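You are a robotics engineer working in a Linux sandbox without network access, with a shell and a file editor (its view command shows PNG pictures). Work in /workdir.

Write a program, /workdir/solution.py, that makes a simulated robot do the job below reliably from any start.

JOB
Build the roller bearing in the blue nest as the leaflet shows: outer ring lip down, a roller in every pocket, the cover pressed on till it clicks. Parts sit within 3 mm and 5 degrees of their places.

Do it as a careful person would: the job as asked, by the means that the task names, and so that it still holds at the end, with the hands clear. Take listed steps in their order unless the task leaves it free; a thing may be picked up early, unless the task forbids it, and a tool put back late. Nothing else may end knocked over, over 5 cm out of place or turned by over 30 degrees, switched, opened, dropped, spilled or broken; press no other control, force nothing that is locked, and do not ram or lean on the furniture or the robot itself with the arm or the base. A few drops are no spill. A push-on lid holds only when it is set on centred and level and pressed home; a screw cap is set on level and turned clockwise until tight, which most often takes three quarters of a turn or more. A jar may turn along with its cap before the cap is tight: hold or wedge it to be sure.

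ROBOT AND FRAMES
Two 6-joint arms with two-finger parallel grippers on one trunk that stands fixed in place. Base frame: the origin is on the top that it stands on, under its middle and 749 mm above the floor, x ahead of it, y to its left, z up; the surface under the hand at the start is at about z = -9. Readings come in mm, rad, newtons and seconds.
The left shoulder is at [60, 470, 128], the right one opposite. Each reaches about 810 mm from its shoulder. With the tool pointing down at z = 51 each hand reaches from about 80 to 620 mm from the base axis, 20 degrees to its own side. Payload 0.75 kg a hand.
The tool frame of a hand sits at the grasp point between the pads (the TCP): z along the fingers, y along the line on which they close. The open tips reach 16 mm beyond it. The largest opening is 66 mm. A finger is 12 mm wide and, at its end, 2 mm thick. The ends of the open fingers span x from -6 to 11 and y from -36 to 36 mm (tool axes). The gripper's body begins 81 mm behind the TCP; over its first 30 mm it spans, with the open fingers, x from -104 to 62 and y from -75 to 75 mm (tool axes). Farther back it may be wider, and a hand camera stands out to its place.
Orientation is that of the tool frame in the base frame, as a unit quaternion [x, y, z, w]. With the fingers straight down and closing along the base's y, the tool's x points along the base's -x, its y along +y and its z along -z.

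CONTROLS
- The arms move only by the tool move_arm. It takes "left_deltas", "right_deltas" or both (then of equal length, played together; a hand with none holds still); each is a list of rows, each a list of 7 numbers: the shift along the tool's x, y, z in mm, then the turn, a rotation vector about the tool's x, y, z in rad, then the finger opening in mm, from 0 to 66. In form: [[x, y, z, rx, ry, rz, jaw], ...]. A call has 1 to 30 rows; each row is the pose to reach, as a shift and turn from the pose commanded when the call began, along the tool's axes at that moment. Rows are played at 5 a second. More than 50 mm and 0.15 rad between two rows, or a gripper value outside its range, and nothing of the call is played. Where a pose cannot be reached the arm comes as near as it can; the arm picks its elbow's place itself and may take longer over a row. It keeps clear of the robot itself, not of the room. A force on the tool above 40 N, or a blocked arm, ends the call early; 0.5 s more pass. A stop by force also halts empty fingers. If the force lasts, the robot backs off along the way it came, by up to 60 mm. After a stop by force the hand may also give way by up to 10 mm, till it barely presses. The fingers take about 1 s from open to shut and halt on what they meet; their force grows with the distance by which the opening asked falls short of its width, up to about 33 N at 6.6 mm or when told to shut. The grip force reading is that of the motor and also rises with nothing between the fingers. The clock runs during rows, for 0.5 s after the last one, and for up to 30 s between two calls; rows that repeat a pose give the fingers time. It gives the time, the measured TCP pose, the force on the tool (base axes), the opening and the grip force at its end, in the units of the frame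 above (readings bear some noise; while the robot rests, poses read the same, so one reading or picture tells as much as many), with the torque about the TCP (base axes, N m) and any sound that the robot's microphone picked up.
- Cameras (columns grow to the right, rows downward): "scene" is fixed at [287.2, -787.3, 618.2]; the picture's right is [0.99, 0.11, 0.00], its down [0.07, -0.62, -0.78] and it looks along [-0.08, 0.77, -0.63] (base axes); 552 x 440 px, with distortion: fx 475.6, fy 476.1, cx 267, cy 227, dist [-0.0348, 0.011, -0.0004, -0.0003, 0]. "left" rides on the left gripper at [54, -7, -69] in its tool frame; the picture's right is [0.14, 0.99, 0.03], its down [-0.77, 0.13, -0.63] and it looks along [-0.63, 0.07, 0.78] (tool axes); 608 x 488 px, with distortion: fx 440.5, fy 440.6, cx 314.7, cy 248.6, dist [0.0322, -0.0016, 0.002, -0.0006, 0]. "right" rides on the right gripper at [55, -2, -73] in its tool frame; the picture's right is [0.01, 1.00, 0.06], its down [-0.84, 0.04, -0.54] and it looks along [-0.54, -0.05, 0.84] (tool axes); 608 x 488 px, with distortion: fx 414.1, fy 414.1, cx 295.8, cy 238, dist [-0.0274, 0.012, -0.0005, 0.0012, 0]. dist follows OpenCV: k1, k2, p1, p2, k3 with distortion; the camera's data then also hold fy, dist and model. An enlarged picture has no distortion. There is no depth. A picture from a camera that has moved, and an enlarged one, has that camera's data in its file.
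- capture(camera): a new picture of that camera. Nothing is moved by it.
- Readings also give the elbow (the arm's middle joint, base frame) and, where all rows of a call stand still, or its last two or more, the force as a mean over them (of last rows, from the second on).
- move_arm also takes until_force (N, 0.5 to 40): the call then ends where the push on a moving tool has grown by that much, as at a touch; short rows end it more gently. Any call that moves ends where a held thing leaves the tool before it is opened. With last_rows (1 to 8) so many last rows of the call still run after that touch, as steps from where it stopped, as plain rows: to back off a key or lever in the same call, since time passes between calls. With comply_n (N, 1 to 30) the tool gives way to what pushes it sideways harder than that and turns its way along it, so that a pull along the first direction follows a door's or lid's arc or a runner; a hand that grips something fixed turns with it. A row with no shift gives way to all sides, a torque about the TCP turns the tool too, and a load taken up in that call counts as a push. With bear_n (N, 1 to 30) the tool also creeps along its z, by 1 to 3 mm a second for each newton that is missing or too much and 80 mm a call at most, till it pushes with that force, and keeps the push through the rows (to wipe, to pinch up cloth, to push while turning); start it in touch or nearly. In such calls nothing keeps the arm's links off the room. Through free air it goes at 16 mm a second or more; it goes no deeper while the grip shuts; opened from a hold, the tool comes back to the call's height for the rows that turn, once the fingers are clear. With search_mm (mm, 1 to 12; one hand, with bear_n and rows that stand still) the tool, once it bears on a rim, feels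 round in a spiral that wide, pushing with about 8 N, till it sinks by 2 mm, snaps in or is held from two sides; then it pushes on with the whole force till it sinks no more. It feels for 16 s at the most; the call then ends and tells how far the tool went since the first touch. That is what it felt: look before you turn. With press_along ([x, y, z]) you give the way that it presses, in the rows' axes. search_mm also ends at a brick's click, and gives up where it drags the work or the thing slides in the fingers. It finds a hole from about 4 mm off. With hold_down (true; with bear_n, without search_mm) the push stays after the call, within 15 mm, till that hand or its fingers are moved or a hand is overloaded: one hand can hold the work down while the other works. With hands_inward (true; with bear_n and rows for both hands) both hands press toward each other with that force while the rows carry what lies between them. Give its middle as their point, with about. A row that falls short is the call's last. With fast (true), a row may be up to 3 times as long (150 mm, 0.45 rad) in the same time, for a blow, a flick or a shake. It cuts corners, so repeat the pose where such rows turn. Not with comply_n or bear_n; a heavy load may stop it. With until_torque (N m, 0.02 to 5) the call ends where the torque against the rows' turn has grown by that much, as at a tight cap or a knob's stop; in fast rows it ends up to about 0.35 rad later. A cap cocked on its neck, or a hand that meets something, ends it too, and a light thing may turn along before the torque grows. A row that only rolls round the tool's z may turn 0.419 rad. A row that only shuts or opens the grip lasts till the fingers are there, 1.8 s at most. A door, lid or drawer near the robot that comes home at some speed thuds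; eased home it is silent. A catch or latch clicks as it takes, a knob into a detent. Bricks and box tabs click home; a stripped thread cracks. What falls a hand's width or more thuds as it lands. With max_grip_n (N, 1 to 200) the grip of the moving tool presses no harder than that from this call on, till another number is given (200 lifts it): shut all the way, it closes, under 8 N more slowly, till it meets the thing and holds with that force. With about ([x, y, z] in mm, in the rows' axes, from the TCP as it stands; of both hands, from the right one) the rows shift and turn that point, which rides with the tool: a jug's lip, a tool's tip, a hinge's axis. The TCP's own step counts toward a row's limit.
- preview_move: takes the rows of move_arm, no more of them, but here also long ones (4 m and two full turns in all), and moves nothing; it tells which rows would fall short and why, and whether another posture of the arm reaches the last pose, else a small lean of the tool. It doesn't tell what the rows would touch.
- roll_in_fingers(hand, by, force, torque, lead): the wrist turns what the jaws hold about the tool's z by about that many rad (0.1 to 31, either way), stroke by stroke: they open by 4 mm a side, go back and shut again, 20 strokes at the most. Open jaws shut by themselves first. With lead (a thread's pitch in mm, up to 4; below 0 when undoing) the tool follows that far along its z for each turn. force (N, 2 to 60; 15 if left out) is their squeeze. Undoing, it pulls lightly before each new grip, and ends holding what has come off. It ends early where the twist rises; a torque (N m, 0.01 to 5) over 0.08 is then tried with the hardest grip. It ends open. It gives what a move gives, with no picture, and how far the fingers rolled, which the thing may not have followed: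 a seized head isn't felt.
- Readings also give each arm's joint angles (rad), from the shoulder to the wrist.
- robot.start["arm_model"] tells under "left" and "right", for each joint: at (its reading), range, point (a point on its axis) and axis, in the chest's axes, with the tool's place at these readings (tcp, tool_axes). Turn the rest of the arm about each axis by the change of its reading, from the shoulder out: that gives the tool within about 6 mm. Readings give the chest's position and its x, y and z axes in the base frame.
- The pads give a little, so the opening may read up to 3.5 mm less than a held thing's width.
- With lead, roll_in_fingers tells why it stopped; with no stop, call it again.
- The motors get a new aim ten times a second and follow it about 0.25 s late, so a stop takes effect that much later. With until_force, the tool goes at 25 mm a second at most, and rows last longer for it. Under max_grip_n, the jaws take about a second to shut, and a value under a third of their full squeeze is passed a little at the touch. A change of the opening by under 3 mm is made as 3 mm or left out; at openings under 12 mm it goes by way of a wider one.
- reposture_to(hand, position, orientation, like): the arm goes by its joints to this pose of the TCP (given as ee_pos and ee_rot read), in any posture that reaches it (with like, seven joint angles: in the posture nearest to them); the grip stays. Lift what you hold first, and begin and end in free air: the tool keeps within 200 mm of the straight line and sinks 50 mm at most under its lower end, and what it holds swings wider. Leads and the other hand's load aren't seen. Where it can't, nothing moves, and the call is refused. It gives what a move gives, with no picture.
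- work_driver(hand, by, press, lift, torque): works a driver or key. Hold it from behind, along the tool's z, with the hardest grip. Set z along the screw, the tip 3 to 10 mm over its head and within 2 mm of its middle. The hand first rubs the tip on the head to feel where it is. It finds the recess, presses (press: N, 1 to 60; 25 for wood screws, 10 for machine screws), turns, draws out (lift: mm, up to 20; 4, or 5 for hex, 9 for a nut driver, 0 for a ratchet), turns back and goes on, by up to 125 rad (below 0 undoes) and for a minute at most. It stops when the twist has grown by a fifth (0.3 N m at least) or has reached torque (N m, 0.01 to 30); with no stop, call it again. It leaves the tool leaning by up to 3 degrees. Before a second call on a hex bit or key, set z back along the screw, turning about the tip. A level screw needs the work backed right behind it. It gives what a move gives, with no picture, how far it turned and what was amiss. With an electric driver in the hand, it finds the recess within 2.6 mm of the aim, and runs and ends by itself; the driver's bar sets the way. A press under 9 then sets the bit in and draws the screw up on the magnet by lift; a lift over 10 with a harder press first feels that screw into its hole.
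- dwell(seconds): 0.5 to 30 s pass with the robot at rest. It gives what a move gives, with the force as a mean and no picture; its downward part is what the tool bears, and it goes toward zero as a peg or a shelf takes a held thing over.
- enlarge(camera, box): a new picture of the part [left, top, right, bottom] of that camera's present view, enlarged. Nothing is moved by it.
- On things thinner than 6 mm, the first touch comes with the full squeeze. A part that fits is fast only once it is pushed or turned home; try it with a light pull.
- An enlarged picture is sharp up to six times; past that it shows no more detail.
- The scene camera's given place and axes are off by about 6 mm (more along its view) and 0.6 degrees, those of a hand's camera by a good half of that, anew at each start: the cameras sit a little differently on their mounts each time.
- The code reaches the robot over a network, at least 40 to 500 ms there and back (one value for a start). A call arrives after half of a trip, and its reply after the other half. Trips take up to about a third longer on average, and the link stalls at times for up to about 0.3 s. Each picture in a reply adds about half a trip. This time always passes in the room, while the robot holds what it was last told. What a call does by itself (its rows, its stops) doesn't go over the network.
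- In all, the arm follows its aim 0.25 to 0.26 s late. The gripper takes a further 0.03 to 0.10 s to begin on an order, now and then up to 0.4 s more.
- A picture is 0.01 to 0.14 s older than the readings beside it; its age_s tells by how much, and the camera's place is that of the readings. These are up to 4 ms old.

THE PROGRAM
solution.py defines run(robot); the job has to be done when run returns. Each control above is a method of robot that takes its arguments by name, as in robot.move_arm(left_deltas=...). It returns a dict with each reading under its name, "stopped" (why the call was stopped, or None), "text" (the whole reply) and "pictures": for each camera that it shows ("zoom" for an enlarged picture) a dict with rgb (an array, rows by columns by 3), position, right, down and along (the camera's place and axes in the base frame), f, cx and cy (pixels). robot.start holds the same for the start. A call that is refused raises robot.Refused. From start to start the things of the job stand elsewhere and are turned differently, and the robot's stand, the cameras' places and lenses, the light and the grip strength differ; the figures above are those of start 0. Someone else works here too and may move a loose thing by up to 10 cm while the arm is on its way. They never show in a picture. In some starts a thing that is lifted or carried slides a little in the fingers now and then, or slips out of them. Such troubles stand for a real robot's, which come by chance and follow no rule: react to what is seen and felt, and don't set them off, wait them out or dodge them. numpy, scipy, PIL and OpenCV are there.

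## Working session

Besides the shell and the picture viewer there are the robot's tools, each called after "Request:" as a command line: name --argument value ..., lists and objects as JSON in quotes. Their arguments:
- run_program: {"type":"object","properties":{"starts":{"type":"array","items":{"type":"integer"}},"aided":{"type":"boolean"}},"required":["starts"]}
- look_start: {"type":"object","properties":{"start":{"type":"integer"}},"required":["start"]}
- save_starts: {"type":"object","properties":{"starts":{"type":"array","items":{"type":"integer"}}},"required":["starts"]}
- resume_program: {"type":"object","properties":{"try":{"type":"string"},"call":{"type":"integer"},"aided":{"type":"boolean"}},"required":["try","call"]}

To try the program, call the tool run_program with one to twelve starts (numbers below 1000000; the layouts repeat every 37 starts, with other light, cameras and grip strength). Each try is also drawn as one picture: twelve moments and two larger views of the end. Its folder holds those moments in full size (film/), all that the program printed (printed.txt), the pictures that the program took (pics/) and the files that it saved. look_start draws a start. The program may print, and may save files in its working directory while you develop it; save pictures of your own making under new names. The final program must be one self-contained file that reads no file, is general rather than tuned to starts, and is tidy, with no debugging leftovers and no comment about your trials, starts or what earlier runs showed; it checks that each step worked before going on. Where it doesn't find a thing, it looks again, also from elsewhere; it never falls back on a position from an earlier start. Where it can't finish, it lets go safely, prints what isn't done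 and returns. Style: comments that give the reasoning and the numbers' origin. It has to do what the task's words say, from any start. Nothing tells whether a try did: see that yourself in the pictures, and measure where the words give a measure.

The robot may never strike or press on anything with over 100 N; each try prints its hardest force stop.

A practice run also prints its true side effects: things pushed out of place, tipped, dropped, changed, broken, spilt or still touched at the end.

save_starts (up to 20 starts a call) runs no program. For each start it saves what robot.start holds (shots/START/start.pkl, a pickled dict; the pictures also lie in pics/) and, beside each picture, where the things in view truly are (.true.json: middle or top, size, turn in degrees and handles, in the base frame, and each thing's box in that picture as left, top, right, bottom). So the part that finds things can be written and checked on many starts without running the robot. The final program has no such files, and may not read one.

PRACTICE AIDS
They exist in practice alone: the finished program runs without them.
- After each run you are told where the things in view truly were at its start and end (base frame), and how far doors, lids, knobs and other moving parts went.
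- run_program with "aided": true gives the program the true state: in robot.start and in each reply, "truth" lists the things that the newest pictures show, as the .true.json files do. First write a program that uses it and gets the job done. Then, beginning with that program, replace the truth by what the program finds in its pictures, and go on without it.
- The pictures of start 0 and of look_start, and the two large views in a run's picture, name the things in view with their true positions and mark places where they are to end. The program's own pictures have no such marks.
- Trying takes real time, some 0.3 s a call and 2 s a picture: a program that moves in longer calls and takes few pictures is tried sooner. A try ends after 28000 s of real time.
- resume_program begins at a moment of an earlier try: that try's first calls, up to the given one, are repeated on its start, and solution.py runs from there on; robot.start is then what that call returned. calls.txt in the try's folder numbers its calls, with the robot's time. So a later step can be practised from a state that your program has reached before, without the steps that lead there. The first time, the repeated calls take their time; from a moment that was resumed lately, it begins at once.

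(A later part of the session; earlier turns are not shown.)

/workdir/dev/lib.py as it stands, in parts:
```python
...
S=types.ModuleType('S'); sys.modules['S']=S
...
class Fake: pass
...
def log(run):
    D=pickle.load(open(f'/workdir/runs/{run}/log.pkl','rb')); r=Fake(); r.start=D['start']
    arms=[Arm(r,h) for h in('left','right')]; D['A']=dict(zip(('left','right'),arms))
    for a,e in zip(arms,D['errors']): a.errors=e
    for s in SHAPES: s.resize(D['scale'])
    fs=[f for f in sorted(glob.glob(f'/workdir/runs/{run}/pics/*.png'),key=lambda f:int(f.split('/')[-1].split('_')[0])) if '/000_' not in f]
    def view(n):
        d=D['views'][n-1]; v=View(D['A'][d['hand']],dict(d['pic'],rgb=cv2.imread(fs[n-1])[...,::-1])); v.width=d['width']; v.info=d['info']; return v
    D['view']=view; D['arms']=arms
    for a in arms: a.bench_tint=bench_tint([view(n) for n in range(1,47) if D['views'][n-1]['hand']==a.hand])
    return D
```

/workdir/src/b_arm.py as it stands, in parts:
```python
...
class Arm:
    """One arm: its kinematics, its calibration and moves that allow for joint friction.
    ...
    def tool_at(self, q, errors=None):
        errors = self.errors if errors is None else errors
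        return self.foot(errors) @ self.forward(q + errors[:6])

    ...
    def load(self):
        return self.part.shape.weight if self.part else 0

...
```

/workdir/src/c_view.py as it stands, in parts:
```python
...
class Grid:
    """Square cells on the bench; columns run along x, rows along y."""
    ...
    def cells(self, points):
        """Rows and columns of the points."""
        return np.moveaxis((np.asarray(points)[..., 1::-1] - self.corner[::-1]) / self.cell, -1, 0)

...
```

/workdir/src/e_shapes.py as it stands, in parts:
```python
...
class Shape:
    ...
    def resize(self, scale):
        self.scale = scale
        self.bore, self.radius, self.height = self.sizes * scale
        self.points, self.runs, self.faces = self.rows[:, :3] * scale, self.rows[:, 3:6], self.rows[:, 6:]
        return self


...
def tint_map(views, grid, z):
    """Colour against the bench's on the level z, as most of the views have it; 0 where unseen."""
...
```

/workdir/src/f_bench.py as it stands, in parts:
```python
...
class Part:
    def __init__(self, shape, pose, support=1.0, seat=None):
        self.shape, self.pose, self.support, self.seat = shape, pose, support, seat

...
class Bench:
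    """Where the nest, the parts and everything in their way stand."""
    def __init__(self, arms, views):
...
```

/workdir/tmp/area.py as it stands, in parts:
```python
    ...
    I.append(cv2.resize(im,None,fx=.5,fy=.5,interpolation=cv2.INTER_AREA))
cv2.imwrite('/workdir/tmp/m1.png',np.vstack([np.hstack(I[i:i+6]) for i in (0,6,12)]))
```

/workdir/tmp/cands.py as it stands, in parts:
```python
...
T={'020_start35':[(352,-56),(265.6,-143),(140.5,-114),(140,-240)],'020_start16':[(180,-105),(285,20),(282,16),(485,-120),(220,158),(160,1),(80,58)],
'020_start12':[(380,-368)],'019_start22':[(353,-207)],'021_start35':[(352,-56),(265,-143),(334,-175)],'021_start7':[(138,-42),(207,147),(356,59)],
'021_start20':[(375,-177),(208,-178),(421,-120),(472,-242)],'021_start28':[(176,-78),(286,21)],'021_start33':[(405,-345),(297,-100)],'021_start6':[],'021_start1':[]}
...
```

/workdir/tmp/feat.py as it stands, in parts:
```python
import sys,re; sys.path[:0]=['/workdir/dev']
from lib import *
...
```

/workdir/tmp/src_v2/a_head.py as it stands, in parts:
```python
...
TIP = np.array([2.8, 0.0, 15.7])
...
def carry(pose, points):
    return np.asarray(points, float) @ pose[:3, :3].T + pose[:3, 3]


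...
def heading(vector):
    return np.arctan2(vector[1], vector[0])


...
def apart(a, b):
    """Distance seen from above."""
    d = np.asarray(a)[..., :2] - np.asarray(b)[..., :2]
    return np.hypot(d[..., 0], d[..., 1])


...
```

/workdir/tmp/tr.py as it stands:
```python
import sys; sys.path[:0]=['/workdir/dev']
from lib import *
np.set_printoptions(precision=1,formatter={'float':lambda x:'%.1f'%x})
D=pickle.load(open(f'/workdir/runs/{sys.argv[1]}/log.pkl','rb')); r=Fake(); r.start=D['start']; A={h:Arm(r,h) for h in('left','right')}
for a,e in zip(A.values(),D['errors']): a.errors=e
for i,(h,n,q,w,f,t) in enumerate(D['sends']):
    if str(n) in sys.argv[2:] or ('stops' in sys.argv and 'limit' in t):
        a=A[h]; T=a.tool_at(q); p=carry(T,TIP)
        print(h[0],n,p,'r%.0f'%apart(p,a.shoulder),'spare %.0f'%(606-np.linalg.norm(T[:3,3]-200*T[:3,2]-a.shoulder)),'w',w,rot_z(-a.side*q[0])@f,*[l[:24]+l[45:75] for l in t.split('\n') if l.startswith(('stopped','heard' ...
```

```bash
cd /workdir && python3 - <<'E'
import numpy as np,pickle
np.set_printoptions(precision=2,suppress=True,linewidth=200)
R=np.load('tmp/feat.npy'); C=pickle.load(open('tmp/cands.pkl','rb'))
u,un,w,p,e=R[:,3:8].T; m=lambda x:np.maximum(x,0)
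s=u-m(un-.1)-m(abs(w-.15)-.2)-2*m(abs(p-.18)-.12)-m(.3-e)
for i in np.lexsort((s,R[:,2],R[:,1],R[:,0])):
    lo=.5 if R[i,1] else .4
    if (R[i,2] and s[i]<lo) or (not R[i,2] and s[i]>lo-.1): print('LY' if R[i,0] else 'ST',C[i][0][1:],C[i][1][-1],'close' if R[i,1] else 'multi','T' if R[i,2] else 'F',C[i][3][:3,3].round().astype(int),'%.2f'%s[i],R[i,3:8])
E
```

```text
ST 20_start35 124 multi F [544 730  15] 0.30 [0.39 0.09 0.06 0.15 0.21]
ST 21_start33 171 multi F [272 -80  38] 0.30 [0.42 0.22 0.17 0.24 0.62]
ST 20_start35 130 multi F [587 810   0] 0.33 [0.34 0.1  0.07 0.2  0.37]
ST 21_start20 81 multi F [ 244 -112   32] 0.34 [0.58 0.04 0.18 0.22 0.06]
ST 21_start35 88 multi F [244 -39  34] 0.39 [0.4  0.12 0.1  0.19 0.53]
ST 21_start20 109 multi F [244 -95  27] 0.42 [0.51 0.07 0.23 0.24 0.2 ]
ST 21_start35 152 multi F [248 -19  32] 0.48 [0.53 0.05 0.06 0.19 0.25]
ST 21_start33 207 multi F [335 -90  36] 0.50 [0.5  0.05 0.09 0.22 0.66]
ST 21_start1 86 multi F [ 296 -325    0] 0.52 [0.52 0.05 0.12 0.24 0.43]
ST 21_start33 207 multi F [305 -73  42] 0.53 [0.53 0.06 0.05 0.2  0.96]
ST 21_start1 46 multi F [ 276 -229   -1] 0.55 [0.55 0.06 0.14 0.24 0.39]
ST 21_start20 147 multi F [ 296 -129   22] 0.55 [0.55 0.04 0.31 0.19 0.38]
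ST 21_start20 171 multi F [260 -71  22] 0.59 [0.59 0.04 0.18 0.21 1.08]
ST 21_start20 109 multi F [255 -83  32] 0.60 [0.63 0.13 0.25 0.25 0.72]
ST 20_start16 84 multi T [289  27   1] 0.14 [0.34 0.3  0.2  0.19 0.61]
ST 21_start20 188 close F [ 296 -132   33] 0.48 [0.72 0.23 0.31 0.16 0.2 ]
ST 21_start20 82 close F [ 243 -112   32] 0.52 [0.68 0.16 0.24 0.14 0.19]
ST 21_start35 89 close F [243 -36  34] 0.55 [0.58 0.12 0.09 0.2  0.96]
ST 21_start20 172 close F [262 -70  22] 0.75 [0.77 0.12 0.12 0.09 1.6 ]
ST 21_start20 148 close F [ 300 -129   22] 0.76 [0.77 0.11 0.12 0.09 0.68]
ST 21_start1 80 close F [ 276 -228   -1] 0.85 [0.85 0.09 0.12 0.22 0.62]
ST 20_start16 85 close T [288  26   1] 0.14 [0.33 0.29 0.16 0.18 0.78]
LY 21_start20 227 multi F [ 310 -118   35] 0.32 [0.48 0.26 0.25 0.23 0.44]
LY 21_start33 126 multi F [264 -89  37] 0.33 [0.42 0.19 0.2  0.25 0.88]
LY 21_start1 86 multi F [ 137 -370   13] 0.35 [ 0.45  0.06 -0.02  0.19  0.19]
LY 21_start20 81 multi F [ 462 -244    7] 0.36 [0.4  0.14 0.16 0.19 0.88]
LY 21_start33 150 multi F [261 -98  44] 0.37 [0.59 0.33 0.29 0.27 0.8 ]
LY 21_start7 46 multi F [ 634 -616    0] 0.49 [0.59 0.06 0.34 0.24 0.21]
LY 21_start20 102 multi F [ 401 -198    0] 0.61 [0.61 0.03 0.15 0.11 0.89]
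LY 21_start33 192 multi T [ 297 -100   12] 0.32 [0.32 0.1  0.07 0.15 1.18]
LY 21_start33 163 multi T [ 296 -100   12] 0.34 [0.34 0.06 0.06 0.15 0.86]
LY 21_start7 87 multi T [210 146   0] 0.36 [0.39 0.13 0.23 0.21 0.41]
LY 20_start12 126 multi T [ 380 -368    0] 0.38 [0.38 0.04 0.08 0.17 0.53]
LY 21_start20 203 multi T [ 417 -120    0] 0.39 [0.39 0.05 0.16 0.18 0.8 ]
LY 21_start1 90 close F [ 134 -370   13] 0.40 [ 0.44  0.04 -0.09  0.12  0.31]
LY 21_start20 196 close F [ 314 -116   33] 0.51 [0.69 0.28 0.2  0.13 0.59]
LY 21_start20 103 close F [ 401 -200    0] 0.77 [0.77 0.02 0.17 0.12 0.7 ]
LY 21_start6 113 close T [120 181   0] 0.38 [0.53 0.21 0.09 0.17 0.26]
LY 20_start35 103 close T [ 141 -112   -1] 0.39 [ 0.6   0.32 -0.02  0.12  0.38]
LY 20_start16 145 close T [161   1   0] 0.44 [0.55 0.21 0.24 0.22 0.57]
```

```bash
cd /workdir && cat > tmp/wall.py <<'E'
import sys; sys.path[:0]=['/workdir/dev']
from lib import *
I=[]
runs=sorted({r.split('_')[-1]:r.split('/')[-1] for r in sorted(glob.glob('/workdir/runs/02[01]_*')) if glob.glob(r+'/log.pkl')}.values())+['019_start22']
for run in runs[:18]:
    D=log(run); V=[D['view'](n) for n in range(1,47)]
    B=Bench.__new__(Bench); S.Bench.take_stock=lambda *a:None; S.Bench.find_nest=lambda s,v:D['nest'].copy(); B.__init__(D['arms'],V)
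    grid=Grid((300,-700),(800,700),2.0)
    tint=tint_map(V,grid,0)
    im=np.uint8(np.clip(np.dstack([.3-tint[...,1]+tint[...,2]/3,.3+tint[...,2]/3,.3-tint[...,0]+tint[...,2]/3])*300,0,255)*tint.any(-1)[...,None])
    def line(P,c): cv2.polylines(im,[np.int32(grid.cells(P).T[:,::-1])],False,c,1)
    line(carry(B.leaflet,[(100,-220,0),(0,-220,0),(0,220,0),(100,220,0)]),(0,255,0))
    if hasattr(B,'wall'): line(carry(B.wall,[(0,-700,0),(0,700,0)]),(0,255,255)); print(run,B.wall[:2,3],np.degrees(heading(B.wall[:3,0])).round())
    else: line(np.array([(620,-700,0),(620,700,0)]),(0,255,255))
    im=cv2.resize(im,None,fx=.72,fy=.72,interpolation=cv2.INTER_AREA); cv2.putText(im,run[4:],(2,14),0,.5,(0,255,255)); I.append(im)
I+=[I[0]*0]*(18-len(I))
cv2.imwrite('/workdir/tmp/m1.png',np.vstack([np.hstack(I[i:i+9]) for i in (0,9)]))
E
python3 tmp/wall.py
```

```text
(no output)
```

View /workdir/tmp/m1.png

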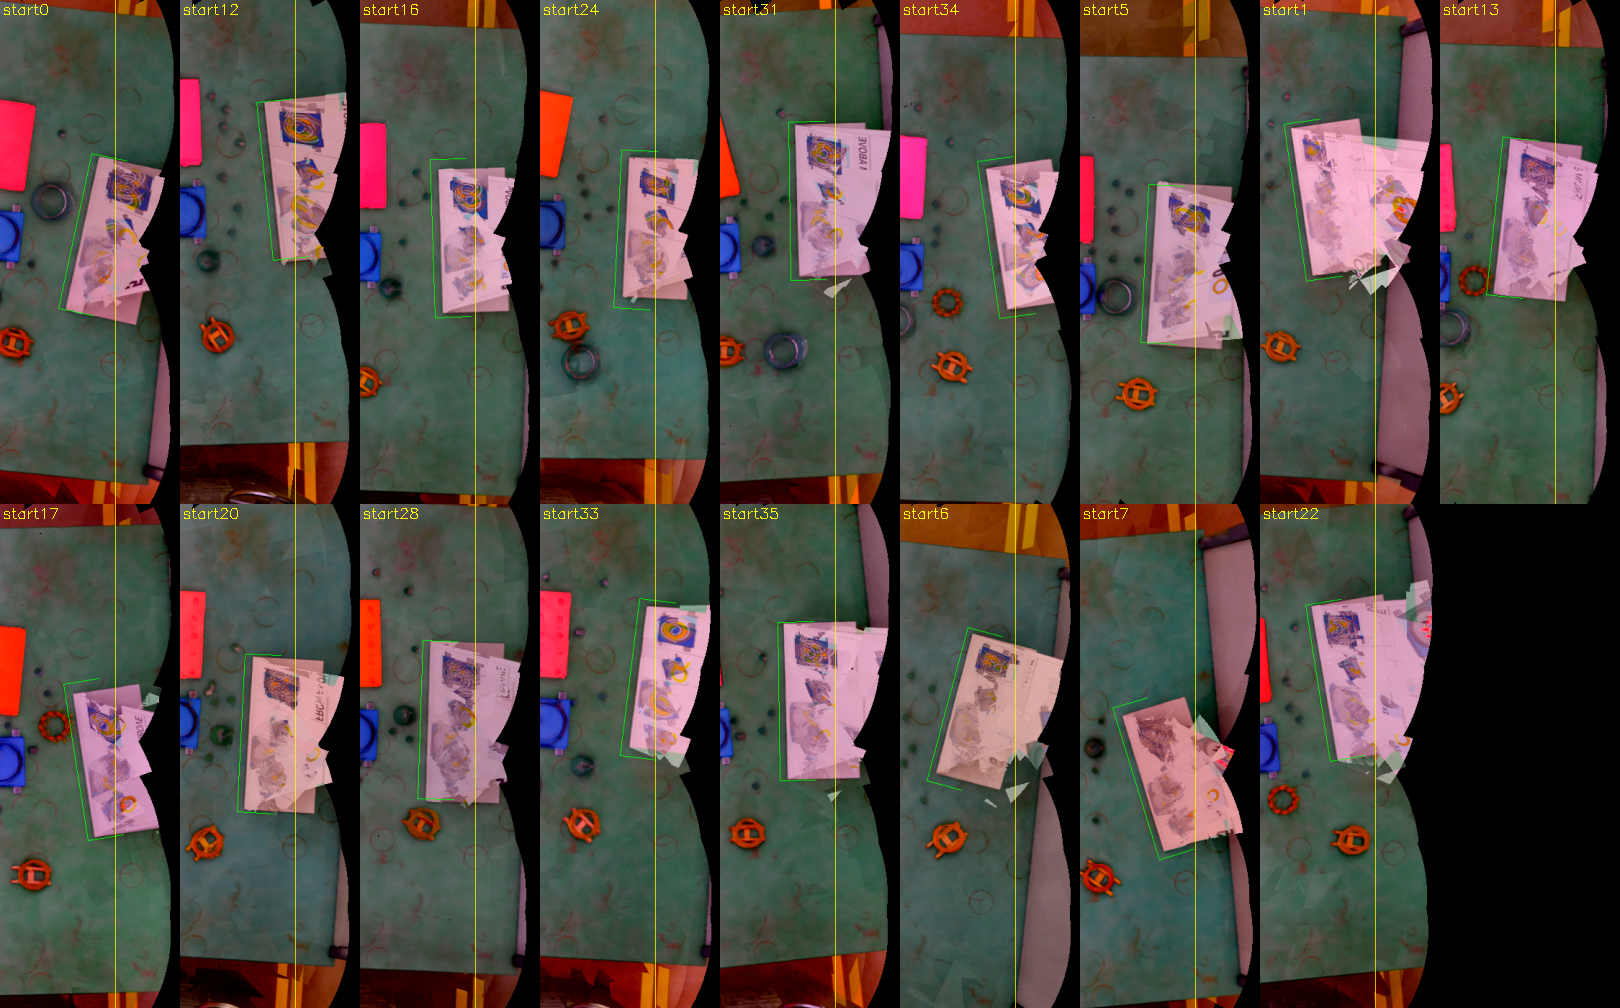

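```bash
cd /workdir; python3 - <<'E'
import pickle
D=pickle.load(open('runs/021_start1/log.pkl','rb'))
for s in D['sends'][-7:]:
    print([l for l in s[-1].split('\n') if not l.startswith(('left_','right_','time','chest'))])
E
python3 tmp/tr.py 021_start1 89 90; cat > tmp/slips.py <<'E'
import sys; sys.path[:0]=['/workdir/dev']
from lib import *
import re
for f in sorted(sum([glob.glob(f'/workdir/runs/{a}*/log.pkl') for a in sys.argv[1:]],[])):
    D=pickle.load(open(f,'rb')); r=Fake(); r.start=D['start']; A={h:Arm(r,h) for h in('left','right')}
    for a,e in zip(A.values(),D['errors']): a.errors=e
    S_=D['sends']; tip=lambda s:carry(A[s[0]].tool_at(s[2]),TIP); tm=lambda s:float(re.search(r'time_s: ([\d.]+)',s[5])[1]); o=[]
    for i,s in enumerate(S_):
        if 'left the tool' in s[5]:
            j=i-1
            while abs(S_[j-1][3]-S_[j][3])<3: j-=1
            o.append('w%.0f +%.1fs up%.0f side%.0f nest%.0f'%(S_[j][3],tm(s)-tm(S_[j]),tip(s)[2]-tip(S_[j])[2],apart(tip(s),tip(S_[j])),apart(tip(s),D['nest'][:3,3])))
    if o: print(f.split('/')[-2],' | '.join(o))
E
python3 tmp/slips.py 019 020 021
```

```text
["right joints allow a turn about the tool's z of: [2.967, -2.967]"]
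["right hand out of reach, approached as far as the arm can: row 17 (row 17: the arm would meet the robot's body; short by 4.0 mm and 0.017 rad)", "right joints allow a turn about the tool's z of: [0.0, -1.571]"]
["right hand out of reach, approached as far as the arm can: row 2 (row 2: the arm would meet the robot's body; short by 13.0 mm and 0.0 rad)", "right joints allow a turn about the tool's z of: [2.618, -3.491]"]
["right hand out of reach, approached as far as the arm can: row 1 (row 1: the arm would meet the robot's body; short by 9.0 mm and 0.0 rad)", "right joints allow a turn about the tool's z of: [0.0, -1.571]"]
["right hand out of reach, approached as far as the arm can: row 1 (row 1: the arm would meet the robot's body; short by 18.0 mm and 0.105 rad)", "right joints allow a turn about the tool's z of: [0.0, -1.571]"]
["right hand out of reach, approached as far as the arm can: row 1 (row 1: the arm would meet the robot's body; short by 15.0 mm and 0.087 rad)", "right joints allow a turn about the tool's z of: [0.0, -1.571]"]
["right hand out of reach, approached as far as the arm can: row 2 (row 2: the arm would meet the robot's body; short by 4.0 mm and 0.0 rad)", "right joints allow a turn about the tool's z of: [0.0, -1.571]"]
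r 89 [162.9 -364.2 64.2] r148 spare 350 w 65.5 [8.1 0.7 -2.0]
r 90 [162.3 -363.7 64.6] r148 spare 350 w 35.6 [7.2 0.8 -1.4]
r 90 [154.3 -368.3 59.0] r139 spare 360 w 35.6 [8.0 0.1 -0.4]
r 90 [154.3 -368.3 59.0] r139 spare 360 w 35.6 [7.1 -0.1 0.1]
r 90 [154.3 -368.3 59.0] r139 spare 360 w 35.6 [7.9 0.4 -0.3]
r 90 [154.3 -368.3 59.0] r139 spare 360 w 35.6 [7.1 -1.0 -0.4]
019_start12 w8 +2.6s up63 side4 nest411 | w8 +16.1s up26 side3 nest420
019_start22 w14 +2.3s up60 side1 nest211 | w12 +1.9s up50 side1 nest343
019_start35 w7 +2.5s up58 side1 nest392
020_start12 w8 +2.2s up62 side5 nest410 | w14 +2.3s up59 side0 nest331 | w54 +2.3s up67 side2 nest157
020_start16 w14 +2.6s up59 side2 nest169 | w14 +4.6s up59 side131 nest35 | w22 +2.4s up48 side1 nest7 | w14 +2.3s up61 side1 nest198 | w14 +2.5s up62 side1 nest124
020_start35 w7 +3.0s up61 side1 nest392 | w14 +5.3s up59 side195 nest35
020_start5 w8 +2.4s up66 side2 nest144
021_start20 w8 +2.2s up71 side4 nest183 | w14 +2.6s up60 side2 nest123
021_start33 w14 +4.1s up59 side84 nest36 | w14 +2.2s up58 side1 nest403
021_start35 w14 +2.4s up59 side1 nest88
021_start6 w14 +2.1s up49 side1 nest45 | w14 +2.1s up58 side2 nest110
021_start7 w13 +2.2s up59 side2 nest134
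```

```bash
cd /workdir && wc -l src/*.py && cat src/a_head.py src/b_arm.py
```

```text
  115 src/a_head.py
  235 src/b_arm.py
  145 src/c_view.py
   93 src/d_calib.py
  155 src/e_shapes.py
  229 src/f_bench.py
  122 src/g_plan.py
  434 src/h_job.py
 1528 total
"""Builds the roller bearing in the blue nest."""
from collections import namedtuple
from functools import cached_property

import cv2
import numpy as np
from scipy import ndimage
from scipy.spatial import cKDTree
from scipy.spatial.transform import Rotation

UP = np.array([0.0, 0.0, 1.0])
OPEN = 66.0
# The middle between the fingertips' ends in the tool frame, as the hands' cameras show it.
TIP = np.array([2.8, 0.0, 15.7])


class Trouble(Exception):
    """A step did not turn out as it should."""


# ---------------------------------------------------------------- geometry

def rot_z(a):
    c, s = np.cos(a), np.sin(a)
    return np.array([[c, -s, 0], [s, c, 0], [0, 0, 1.0]])


def rot_y(a):
    c, s = np.cos(a), np.sin(a)
    return np.array([[c, 0, s], [0, 1.0, 0], [-s, 0, c]])


def rot_of(vector):
    return cv2.Rodrigues(np.asarray(vector, float))[0]


def turn_of(rot):
    return Rotation.from_matrix(rot).as_rotvec()


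def pose_of(place=(0, 0, 0), rot=None):
    pose = np.eye(4)
    pose[:3, 3] = place
    if rot is not None:
        pose[:3, :3] = rot
    return pose


def inverse(pose):
    return pose_of(-pose[:3, :3].T @ pose[:3, 3], pose[:3, :3].T)


def carry(pose, points):
    return np.asarray(points, float) @ pose[:3, :3].T + pose[:3, 3]


def shifted(pose, by):
    return pose_of(pose[:3, 3] + by, pose[:3, :3])


def at_height(pose, z):
    return shifted(pose, UP * (z - pose[2, 3]))


def nudged(pose, step):
    """The pose shifted by step[:3] and turned about its own origin by step[3:]."""
    return pose_of(pose[:3, 3] + step[:3], rot_of(step[3:6]) @ pose[:3, :3])


def step_between(a, b):
    return np.r_[b[:3, 3] - a[:3, 3], turn_of(b[:3, :3] @ a[:3, :3].T)]


def lean_of(pose):
    return np.arccos(np.clip(pose[2, 2], -1, 1))


def heading(vector):
    return np.arctan2(vector[1], vector[0])


def unit(angle):
    return np.stack([np.cos(angle), np.sin(angle), np.zeros_like(angle)], -1)


def wrap(angle, period=2 * np.pi):
    return (angle + period / 2) % period - period / 2


def apart(a, b):
    """Distance seen from above."""
    d = np.asarray(a)[..., :2] - np.asarray(b)[..., :2]
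    return np.hypot(d[..., 0], d[..., 1])


def tool_rot(yaw, lean=0.0):
    """Fingers down, the camera looking toward yaw; lean swings the fingertips that way."""
    return rot_z(yaw) @ rot_y(np.pi - lean)


def finger(side, jaw, backs):
    """Corners of a finger's sections, backs mm behind its end, in the tool frame: it is a wedge
    with an end of 10 by 1.5 mm."""
    return np.array([TIP + [x * (5 + .27 * back), side * (jaw / 2 + y), -back]
                     for back in backs for x in (-1, 0, 1) for y in (.06 * back, 1.5 + .43 * back)])


def blur(image, sigma):
    return cv2.GaussianBlur(image, (0, 0), sigma)


def vertex(before, at, after):
    """Where the parabola through three neighbouring values peaks."""
    return (before - after) / (2 * np.minimum(before + after - 2 * at, -1e-9))


# ---------------------------------------------------------------- the arms

class Arm:
    """One arm: its kinematics, its calibration and moves that allow for joint friction.

    Poses are true poses in the bench frame (the base frame with z = 0 on the bench)
    unless they are called nominal, which is what the motors read.
    """

    # Spread of the unknowns that the survey finds: six joint zeros (rad), the foot's shift
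    # (mm) and lean (rad), the camera's shift (mm) and turn (rad) on its bracket.
    SPREAD = np.array([.015, .01, .01, .05, .05, .05, 2, 2, 2, .005, .005, 3, 3, 3, .005, .005, .005])
    # The joints are springs (N mm per rad) with friction. BAND is half the dead band of each,
    # TRIFLE the change for which a joint is not set going at all (rad).
    SPRING = np.array([43e3, 145e3, 400e3, 10e3, 37e3, 10e3])
    BAND = np.array([.002, .005, .004, .001, .002, .003])
    TRIFLE = np.array([.0008, .002, .0015, .003, .003, .005])

    def __init__(self, robot, hand):
        self.robot, self.hand = robot, hand
        self.side = 1.0 if hand == "right" else -1.0
        model = robot.start["arm_model"][hand]
        shoulder, elbow, wrist = (np.array(model["point"][i], float) for i in (1, 3, 5))
        self.shoulder = shoulder + np.round(robot.start["chest position"])
        self.upper, self.fore = np.linalg.norm(elbow - shoulder), np.linalg.norm(wrist - elbow)
        self.palm = np.linalg.norm(model["tcp"] - wrist)
        out = unit(self.side * model["at"][0])
        self.crook = np.arctan2((elbow - shoulder) @ out, (elbow - shoulder)[2]) - model["at"][1]
        self.limits = np.delete(np.array(model["range"]), 2, axis=0)
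        self.errors = np.zeros(len(self.SPREAD))
        # The part in the fingers, and its pose in the tool frame.
        self.part, self.hold = None, None
        self.slack, self.clicked = np.zeros(6), False
        self.read(robot.start)
        self.aim = self.aim_for(self.q, self.slack)
        self.jaw = OPEN
        self.lens = robot.start["pictures"][hand]
        self.mount = inverse(self.forward(self.q)) @ camera_pose(self.lens)

    def forward(self, q):
        """Nominal tool pose for six joint angles."""
        rot = rot_z(self.side * q[0]) @ rot_y(q[1])
        place = self.shoulder + (rot @ rot_y(self.crook))[:, 2] * self.upper
        rot = rot @ rot_y(q[2])
        place = place + rot[:, 2] * self.fore
        rot = rot @ rot_z(self.side * q[3]) @ rot_y(q[4]) @ rot_z(self.side * q[5])
        return pose_of(place + rot[:, 2] * self.palm, rot)

    def backward(self, pose):
        """Joint angles (elbow up, wrist unflipped) for a nominal tool pose."""
        wrist = pose[:3, 3] - pose[:3, 2] * self.palm - self.shoulder
        cosine = (wrist @ wrist - self.upper ** 2 - self.fore ** 2) / (2 * self.upper * self.fore)
        bend = np.arccos(np.clip(cosine, -1, 1))
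        pitch = (np.arctan2(np.hypot(*wrist[:2]), wrist[2])
                 - np.arctan2(self.fore * np.sin(bend), self.upper + self.fore * np.cos(bend)))
        rest = (rot_z(heading(wrist)) @ rot_y(pitch + bend)).T @ pose[:3, :3]
        return np.array([self.side * heading(wrist), pitch - self.crook, bend + self.crook,
                         self.side * heading(rest[:, 2]), lean_of(rest),
                         self.side * np.arctan2(rest[2, 1], -rest[2, 0])])

    def foot(self, errors):
        rot = rot_of([errors[9], errors[10], 0])
        return pose_of(self.shoulder + errors[6:9] - rot @ self.shoulder, rot)

    def tool_at(self, q, errors=None):
        errors = self.errors if errors is None else errors
        return self.foot(errors) @ self.forward(q + errors[:6])

    def camera_at(self, q, errors=None):
        errors = self.errors if errors is None else errors
        return self.tool_at(q, errors) @ nudged(self.mount, errors[11:])

    def joints_for(self, pose):
        return self.backward(inverse(self.foot(self.errors)) @ pose) - self.errors[:6]

    @property
    def pose(self):
        return self.tool_at(self.q)

    @property
    def point(self):
        """The point that matters, in the tool frame: the held part's foot, else the fingertips."""
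        return self.hold[:3, 3] if self.part else TIP

    @property
    def load(self):
        return self.part.shape.weight if self.part else 0

    def miss(self, pose):
        """The shift of that point and the turn that would bring the tool to the pose."""
        return step_between(self.pose @ pose_of(self.point), pose @ pose_of(self.point))

    def read(self, reply):
        rot = Rotation.from_quat(reply[self.hand + "_ee_rot"]).as_matrix()
        self.q = self.backward(pose_of(reply[self.hand + "_ee_pos"], rot))
        self.width = reply[self.hand + "_gripper_width"]
        self.force = np.array(reply[self.hand + "_contact_force"])  #DBG
        self.stopped = reply.get("stopped") or ""
        self.clicked |= any(line.startswith("heard") and ("snap" in line or "click" in line)
                            for line in reply["text"].splitlines())

    def send(self, aims, **options):
        """Plays joint aims, one a row. False if the robot cut the move short."""
        for first in range(0, len(aims), 30):
            back = inverse(self.forward(self.aim))
            steps = [back @ self.forward(aim) for aim in aims[first:first + 30]]
            rows = [[*map(float, s[:3, 3]), *map(float, turn_of(s[:3, :3])), float(self.jaw)]
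                    for s in steps]
            self.read(self.robot.move_arm(**{self.hand + "_deltas": rows}, **options))
            self.aim = aims[first:first + 30][-1]
            if self.stopped:
                self.aim = self.aim_for(self.q, 0)
                break
        # The thinnest thing held is 7 mm thick.
        if self.part and (self.width < 3 or "left the tool" in self.stopped):
            name, self.part = self.part.shape.name, None
            raise Trouble(f"the {name} slipped out of the fingers")
        return not self.stopped

    def levers(self, q):
        """How far the point that matters goes for a turn of each joint: (3, 6), mm per rad."""
        here = carry(self.forward(q), self.point)
        return np.array([carry(self.forward(q + d), self.point) - here for d in np.eye(6) * 1e-5]).T / 1e-5

    def aim_for(self, q, slack, push=0.0):
        """The aim under which the joints come to rest at q, having last turned toward slack,
        and push down with that force."""
        # The arm's own weight sags the shoulder and adds to its friction as it reaches out.
        reach = np.array([0, np.sin(q[1] + self.crook) + .6 * np.sin(q[1] + q[2]), 0, 0, 0, 0])
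        return (q + slack * (self.BAND + .009 * reach) - .016 * reach
                + (self.load - push) * self.levers(q)[2] / self.SPRING)

    def follow(self, path, hold=1, free=True, **options):
        """Takes the joints along a path. In free air, what they miss it by corrects the
        reckoning of where they are aimed, which the readings do not tell."""
        turned_at, aims, moved = self.q, [], np.zeros(6, bool)
        for q in path:
            moving = abs(q - turned_at) > self.TRIFLE
            self.slack = np.where(moving, np.sign(q - turned_at), self.slack)
            turned_at, moved = np.where(moving, q, turned_at), moved | moving
            aims.append(np.where(moved, self.aim_for(q, self.slack), self.aim))
        if not self.send(aims + aims[-1:] * hold, **options):
            return False
        if free:
            miss = (path[-1] - self.q) * moved
            self.aim = self.aim - miss + .5 * np.clip(miss, -4 * self.TRIFLE, 4 * self.TRIFLE)
        return True

    def move(self, *poses, speed=150.0, **options):
        """Straight lines through the poses, easing in and out; speed in mm/s."""
        poses = [self.pose, *poses]
        steps = [step_between(a, b) for a, b in zip(poses, poses[1:])]
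        # Rows come five a second; 0.075 rad a row leaves room for the easing's peak.
        ends = np.cumsum([0] + [max(np.linalg.norm(s[:3]) * 5 / speed, np.linalg.norm(s[3:]) / .075, 1e-6)
                                for s in steps])
        count = max(2, int(np.ceil(ends[-1])))
        path = []
        for t in ends[-1] * (1 - np.cos(np.pi * np.arange(1, count + 1) / count)) / 2:
            i = min(np.searchsorted(ends, t), len(steps)) - 1
            path.append(self.joints_for(nudged(poses[i], steps[i] * (t - ends[i]) / (ends[i + 1] - ends[i]))))
        return self.follow(path, **options)

    def settle(self, pose, across=0.7, height=2.0, tries=10):
        """Corrects what is left of a move, in free air. The joints slip in jumps of about a
        millimetre, so it may take several goes. It gives up where something blocks the way."""
        before, stalls = np.inf, 0
        for left in range(tries, -1, -1):
            miss = self.miss(pose)
            far, askew = np.linalg.norm(miss[:3]), np.linalg.norm(miss[3:]) > .025
            if np.hypot(*miss[:2]) < across and abs(miss[2]) < height and not askew:
                return True
            before, stalls = far, stalls + 1 if far > 3.5 and abs(before - far) < .2 * far else 0
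            goal = self.joints_for(pose)
            if not askew:
                # The wrist is left alone, and the height if it will do: each joint adds its own jump.
                miss[2] *= abs(miss[2]) > .7 * height
                goal = self.q + np.r_[np.linalg.solve(self.levers(self.q)[:, :3], miss[:3]), 0, 0, 0]
            if not left or stalls == 2 or not self.follow([(self.q + goal) / 2, goal]):
                return False

    def bear(self, pose, push, circle=0.0):
        """Pushes down at the pose with that force, while the wrist leads the fingertips once
        round a circle of that radius. The force is shared out among the joints' springs; an aim
        straight below the pose would make the fingers skid."""
        aim = self.aim_for(self.joints_for(pose), 0, push)
        rounds = [aim + np.r_[0, 0, 0, way] * circle / self.palm for way in unit(np.linspace(0, 8, 12)) if circle]
        return self.send([*np.linspace(self.aim, aim, 4)[1:], *rounds, aim, aim])

    def swing(self, start, end):
        """Poses from start to end round the shoulder, with the wrist rolling within its range."""
        polar, tilts = [], []
        for pose in (start, end):
            bearing, yaw = heading(pose[:3, 3] - self.shoulder), heading(pose[:3, 1]) - np.pi / 2
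            polar.append([apart(pose[:3, 3], self.shoulder), bearing, pose[2, 3], wrap(yaw - bearing)])
            tilts.append(rot_z(-yaw) @ pose[:3, :3])
        shares, turn = np.linspace(0, 1, 13)[1:], turn_of(tilts[1] @ tilts[0].T)
        return [pose_of(self.shoulder * [1, 1, 0] + radius * unit(bearing) + z * UP,
                        rot_z(bearing + roll) @ rot_of(share * turn) @ tilts[0])
                for share, (radius, bearing, z, roll) in zip(shares, np.linspace(*polar, 13)[1:])]

    def strain(self, pose):
        """A cost for holding the pose: infinite out of reach, and high near full stretch, where
        the arm moves in larger jumps and its friction can read as a force that stops it."""
        q = self.joints_for(pose)
        spare = self.upper + self.fore - np.linalg.norm(pose[:3, 3] - pose[:3, 2] * self.palm - self.shoulder)
        room = np.min(np.minimum(q - self.limits[:, 0], self.limits[:, 1] - q))
        if spare < 8 or room < .04:
            return np.inf
        return (max(100 - spare, 0) / 27) ** 2 + (max(.3 - room, 0) / .2) ** 2 + (q[5] / 2) ** 2

    def set_jaw(self, jaw, **options):
        self.jaw = min(jaw, OPEN)
        return self.send([self.aim] * 2, **options)

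    def look(self, at=None):
        """A picture of this hand's camera, enlarged to what holds the given points."""
        if at is not None:
            local = carry(inverse(self.camera_at(self.q)), at)
            pixels = local[:, :2] / local[:, 2:] * self.lens["f"] + [self.lens["cx"], self.lens["cy"]]
            whole = np.array(self.lens["rgb"].shape[1::-1])
            low, high = np.clip([pixels.min(0) - 35, pixels.max(0) + 35], 0, whole)
            size = whole * max(.3, *(high - low) / whole)
            if size[0] < .9 * whole[0]:
                low = np.clip((low + high - size) / 2, 0, whole - size)
                box = np.r_[low, low + size].astype(int).tolist()
                return View(self, self.robot.enlarge(camera=self.hand, box=box)["pictures"]["zoom"])
        return View(self, self.robot.capture(camera=self.hand)["pictures"][self.hand])

    def over(self, radius, bearing, z, roll=0.0, lean=0.0):
        """A tool pose in polar terms about the shoulder; angles in degrees, toward the middle."""
        angle = self.side * np.radians(bearing)
        place = self.shoulder * [1, 1, 0] + radius * unit(angle) + z * UP
        return pose_of(place, tool_rot(angle + self.side * np.radians(roll), np.radians(lean)))
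```

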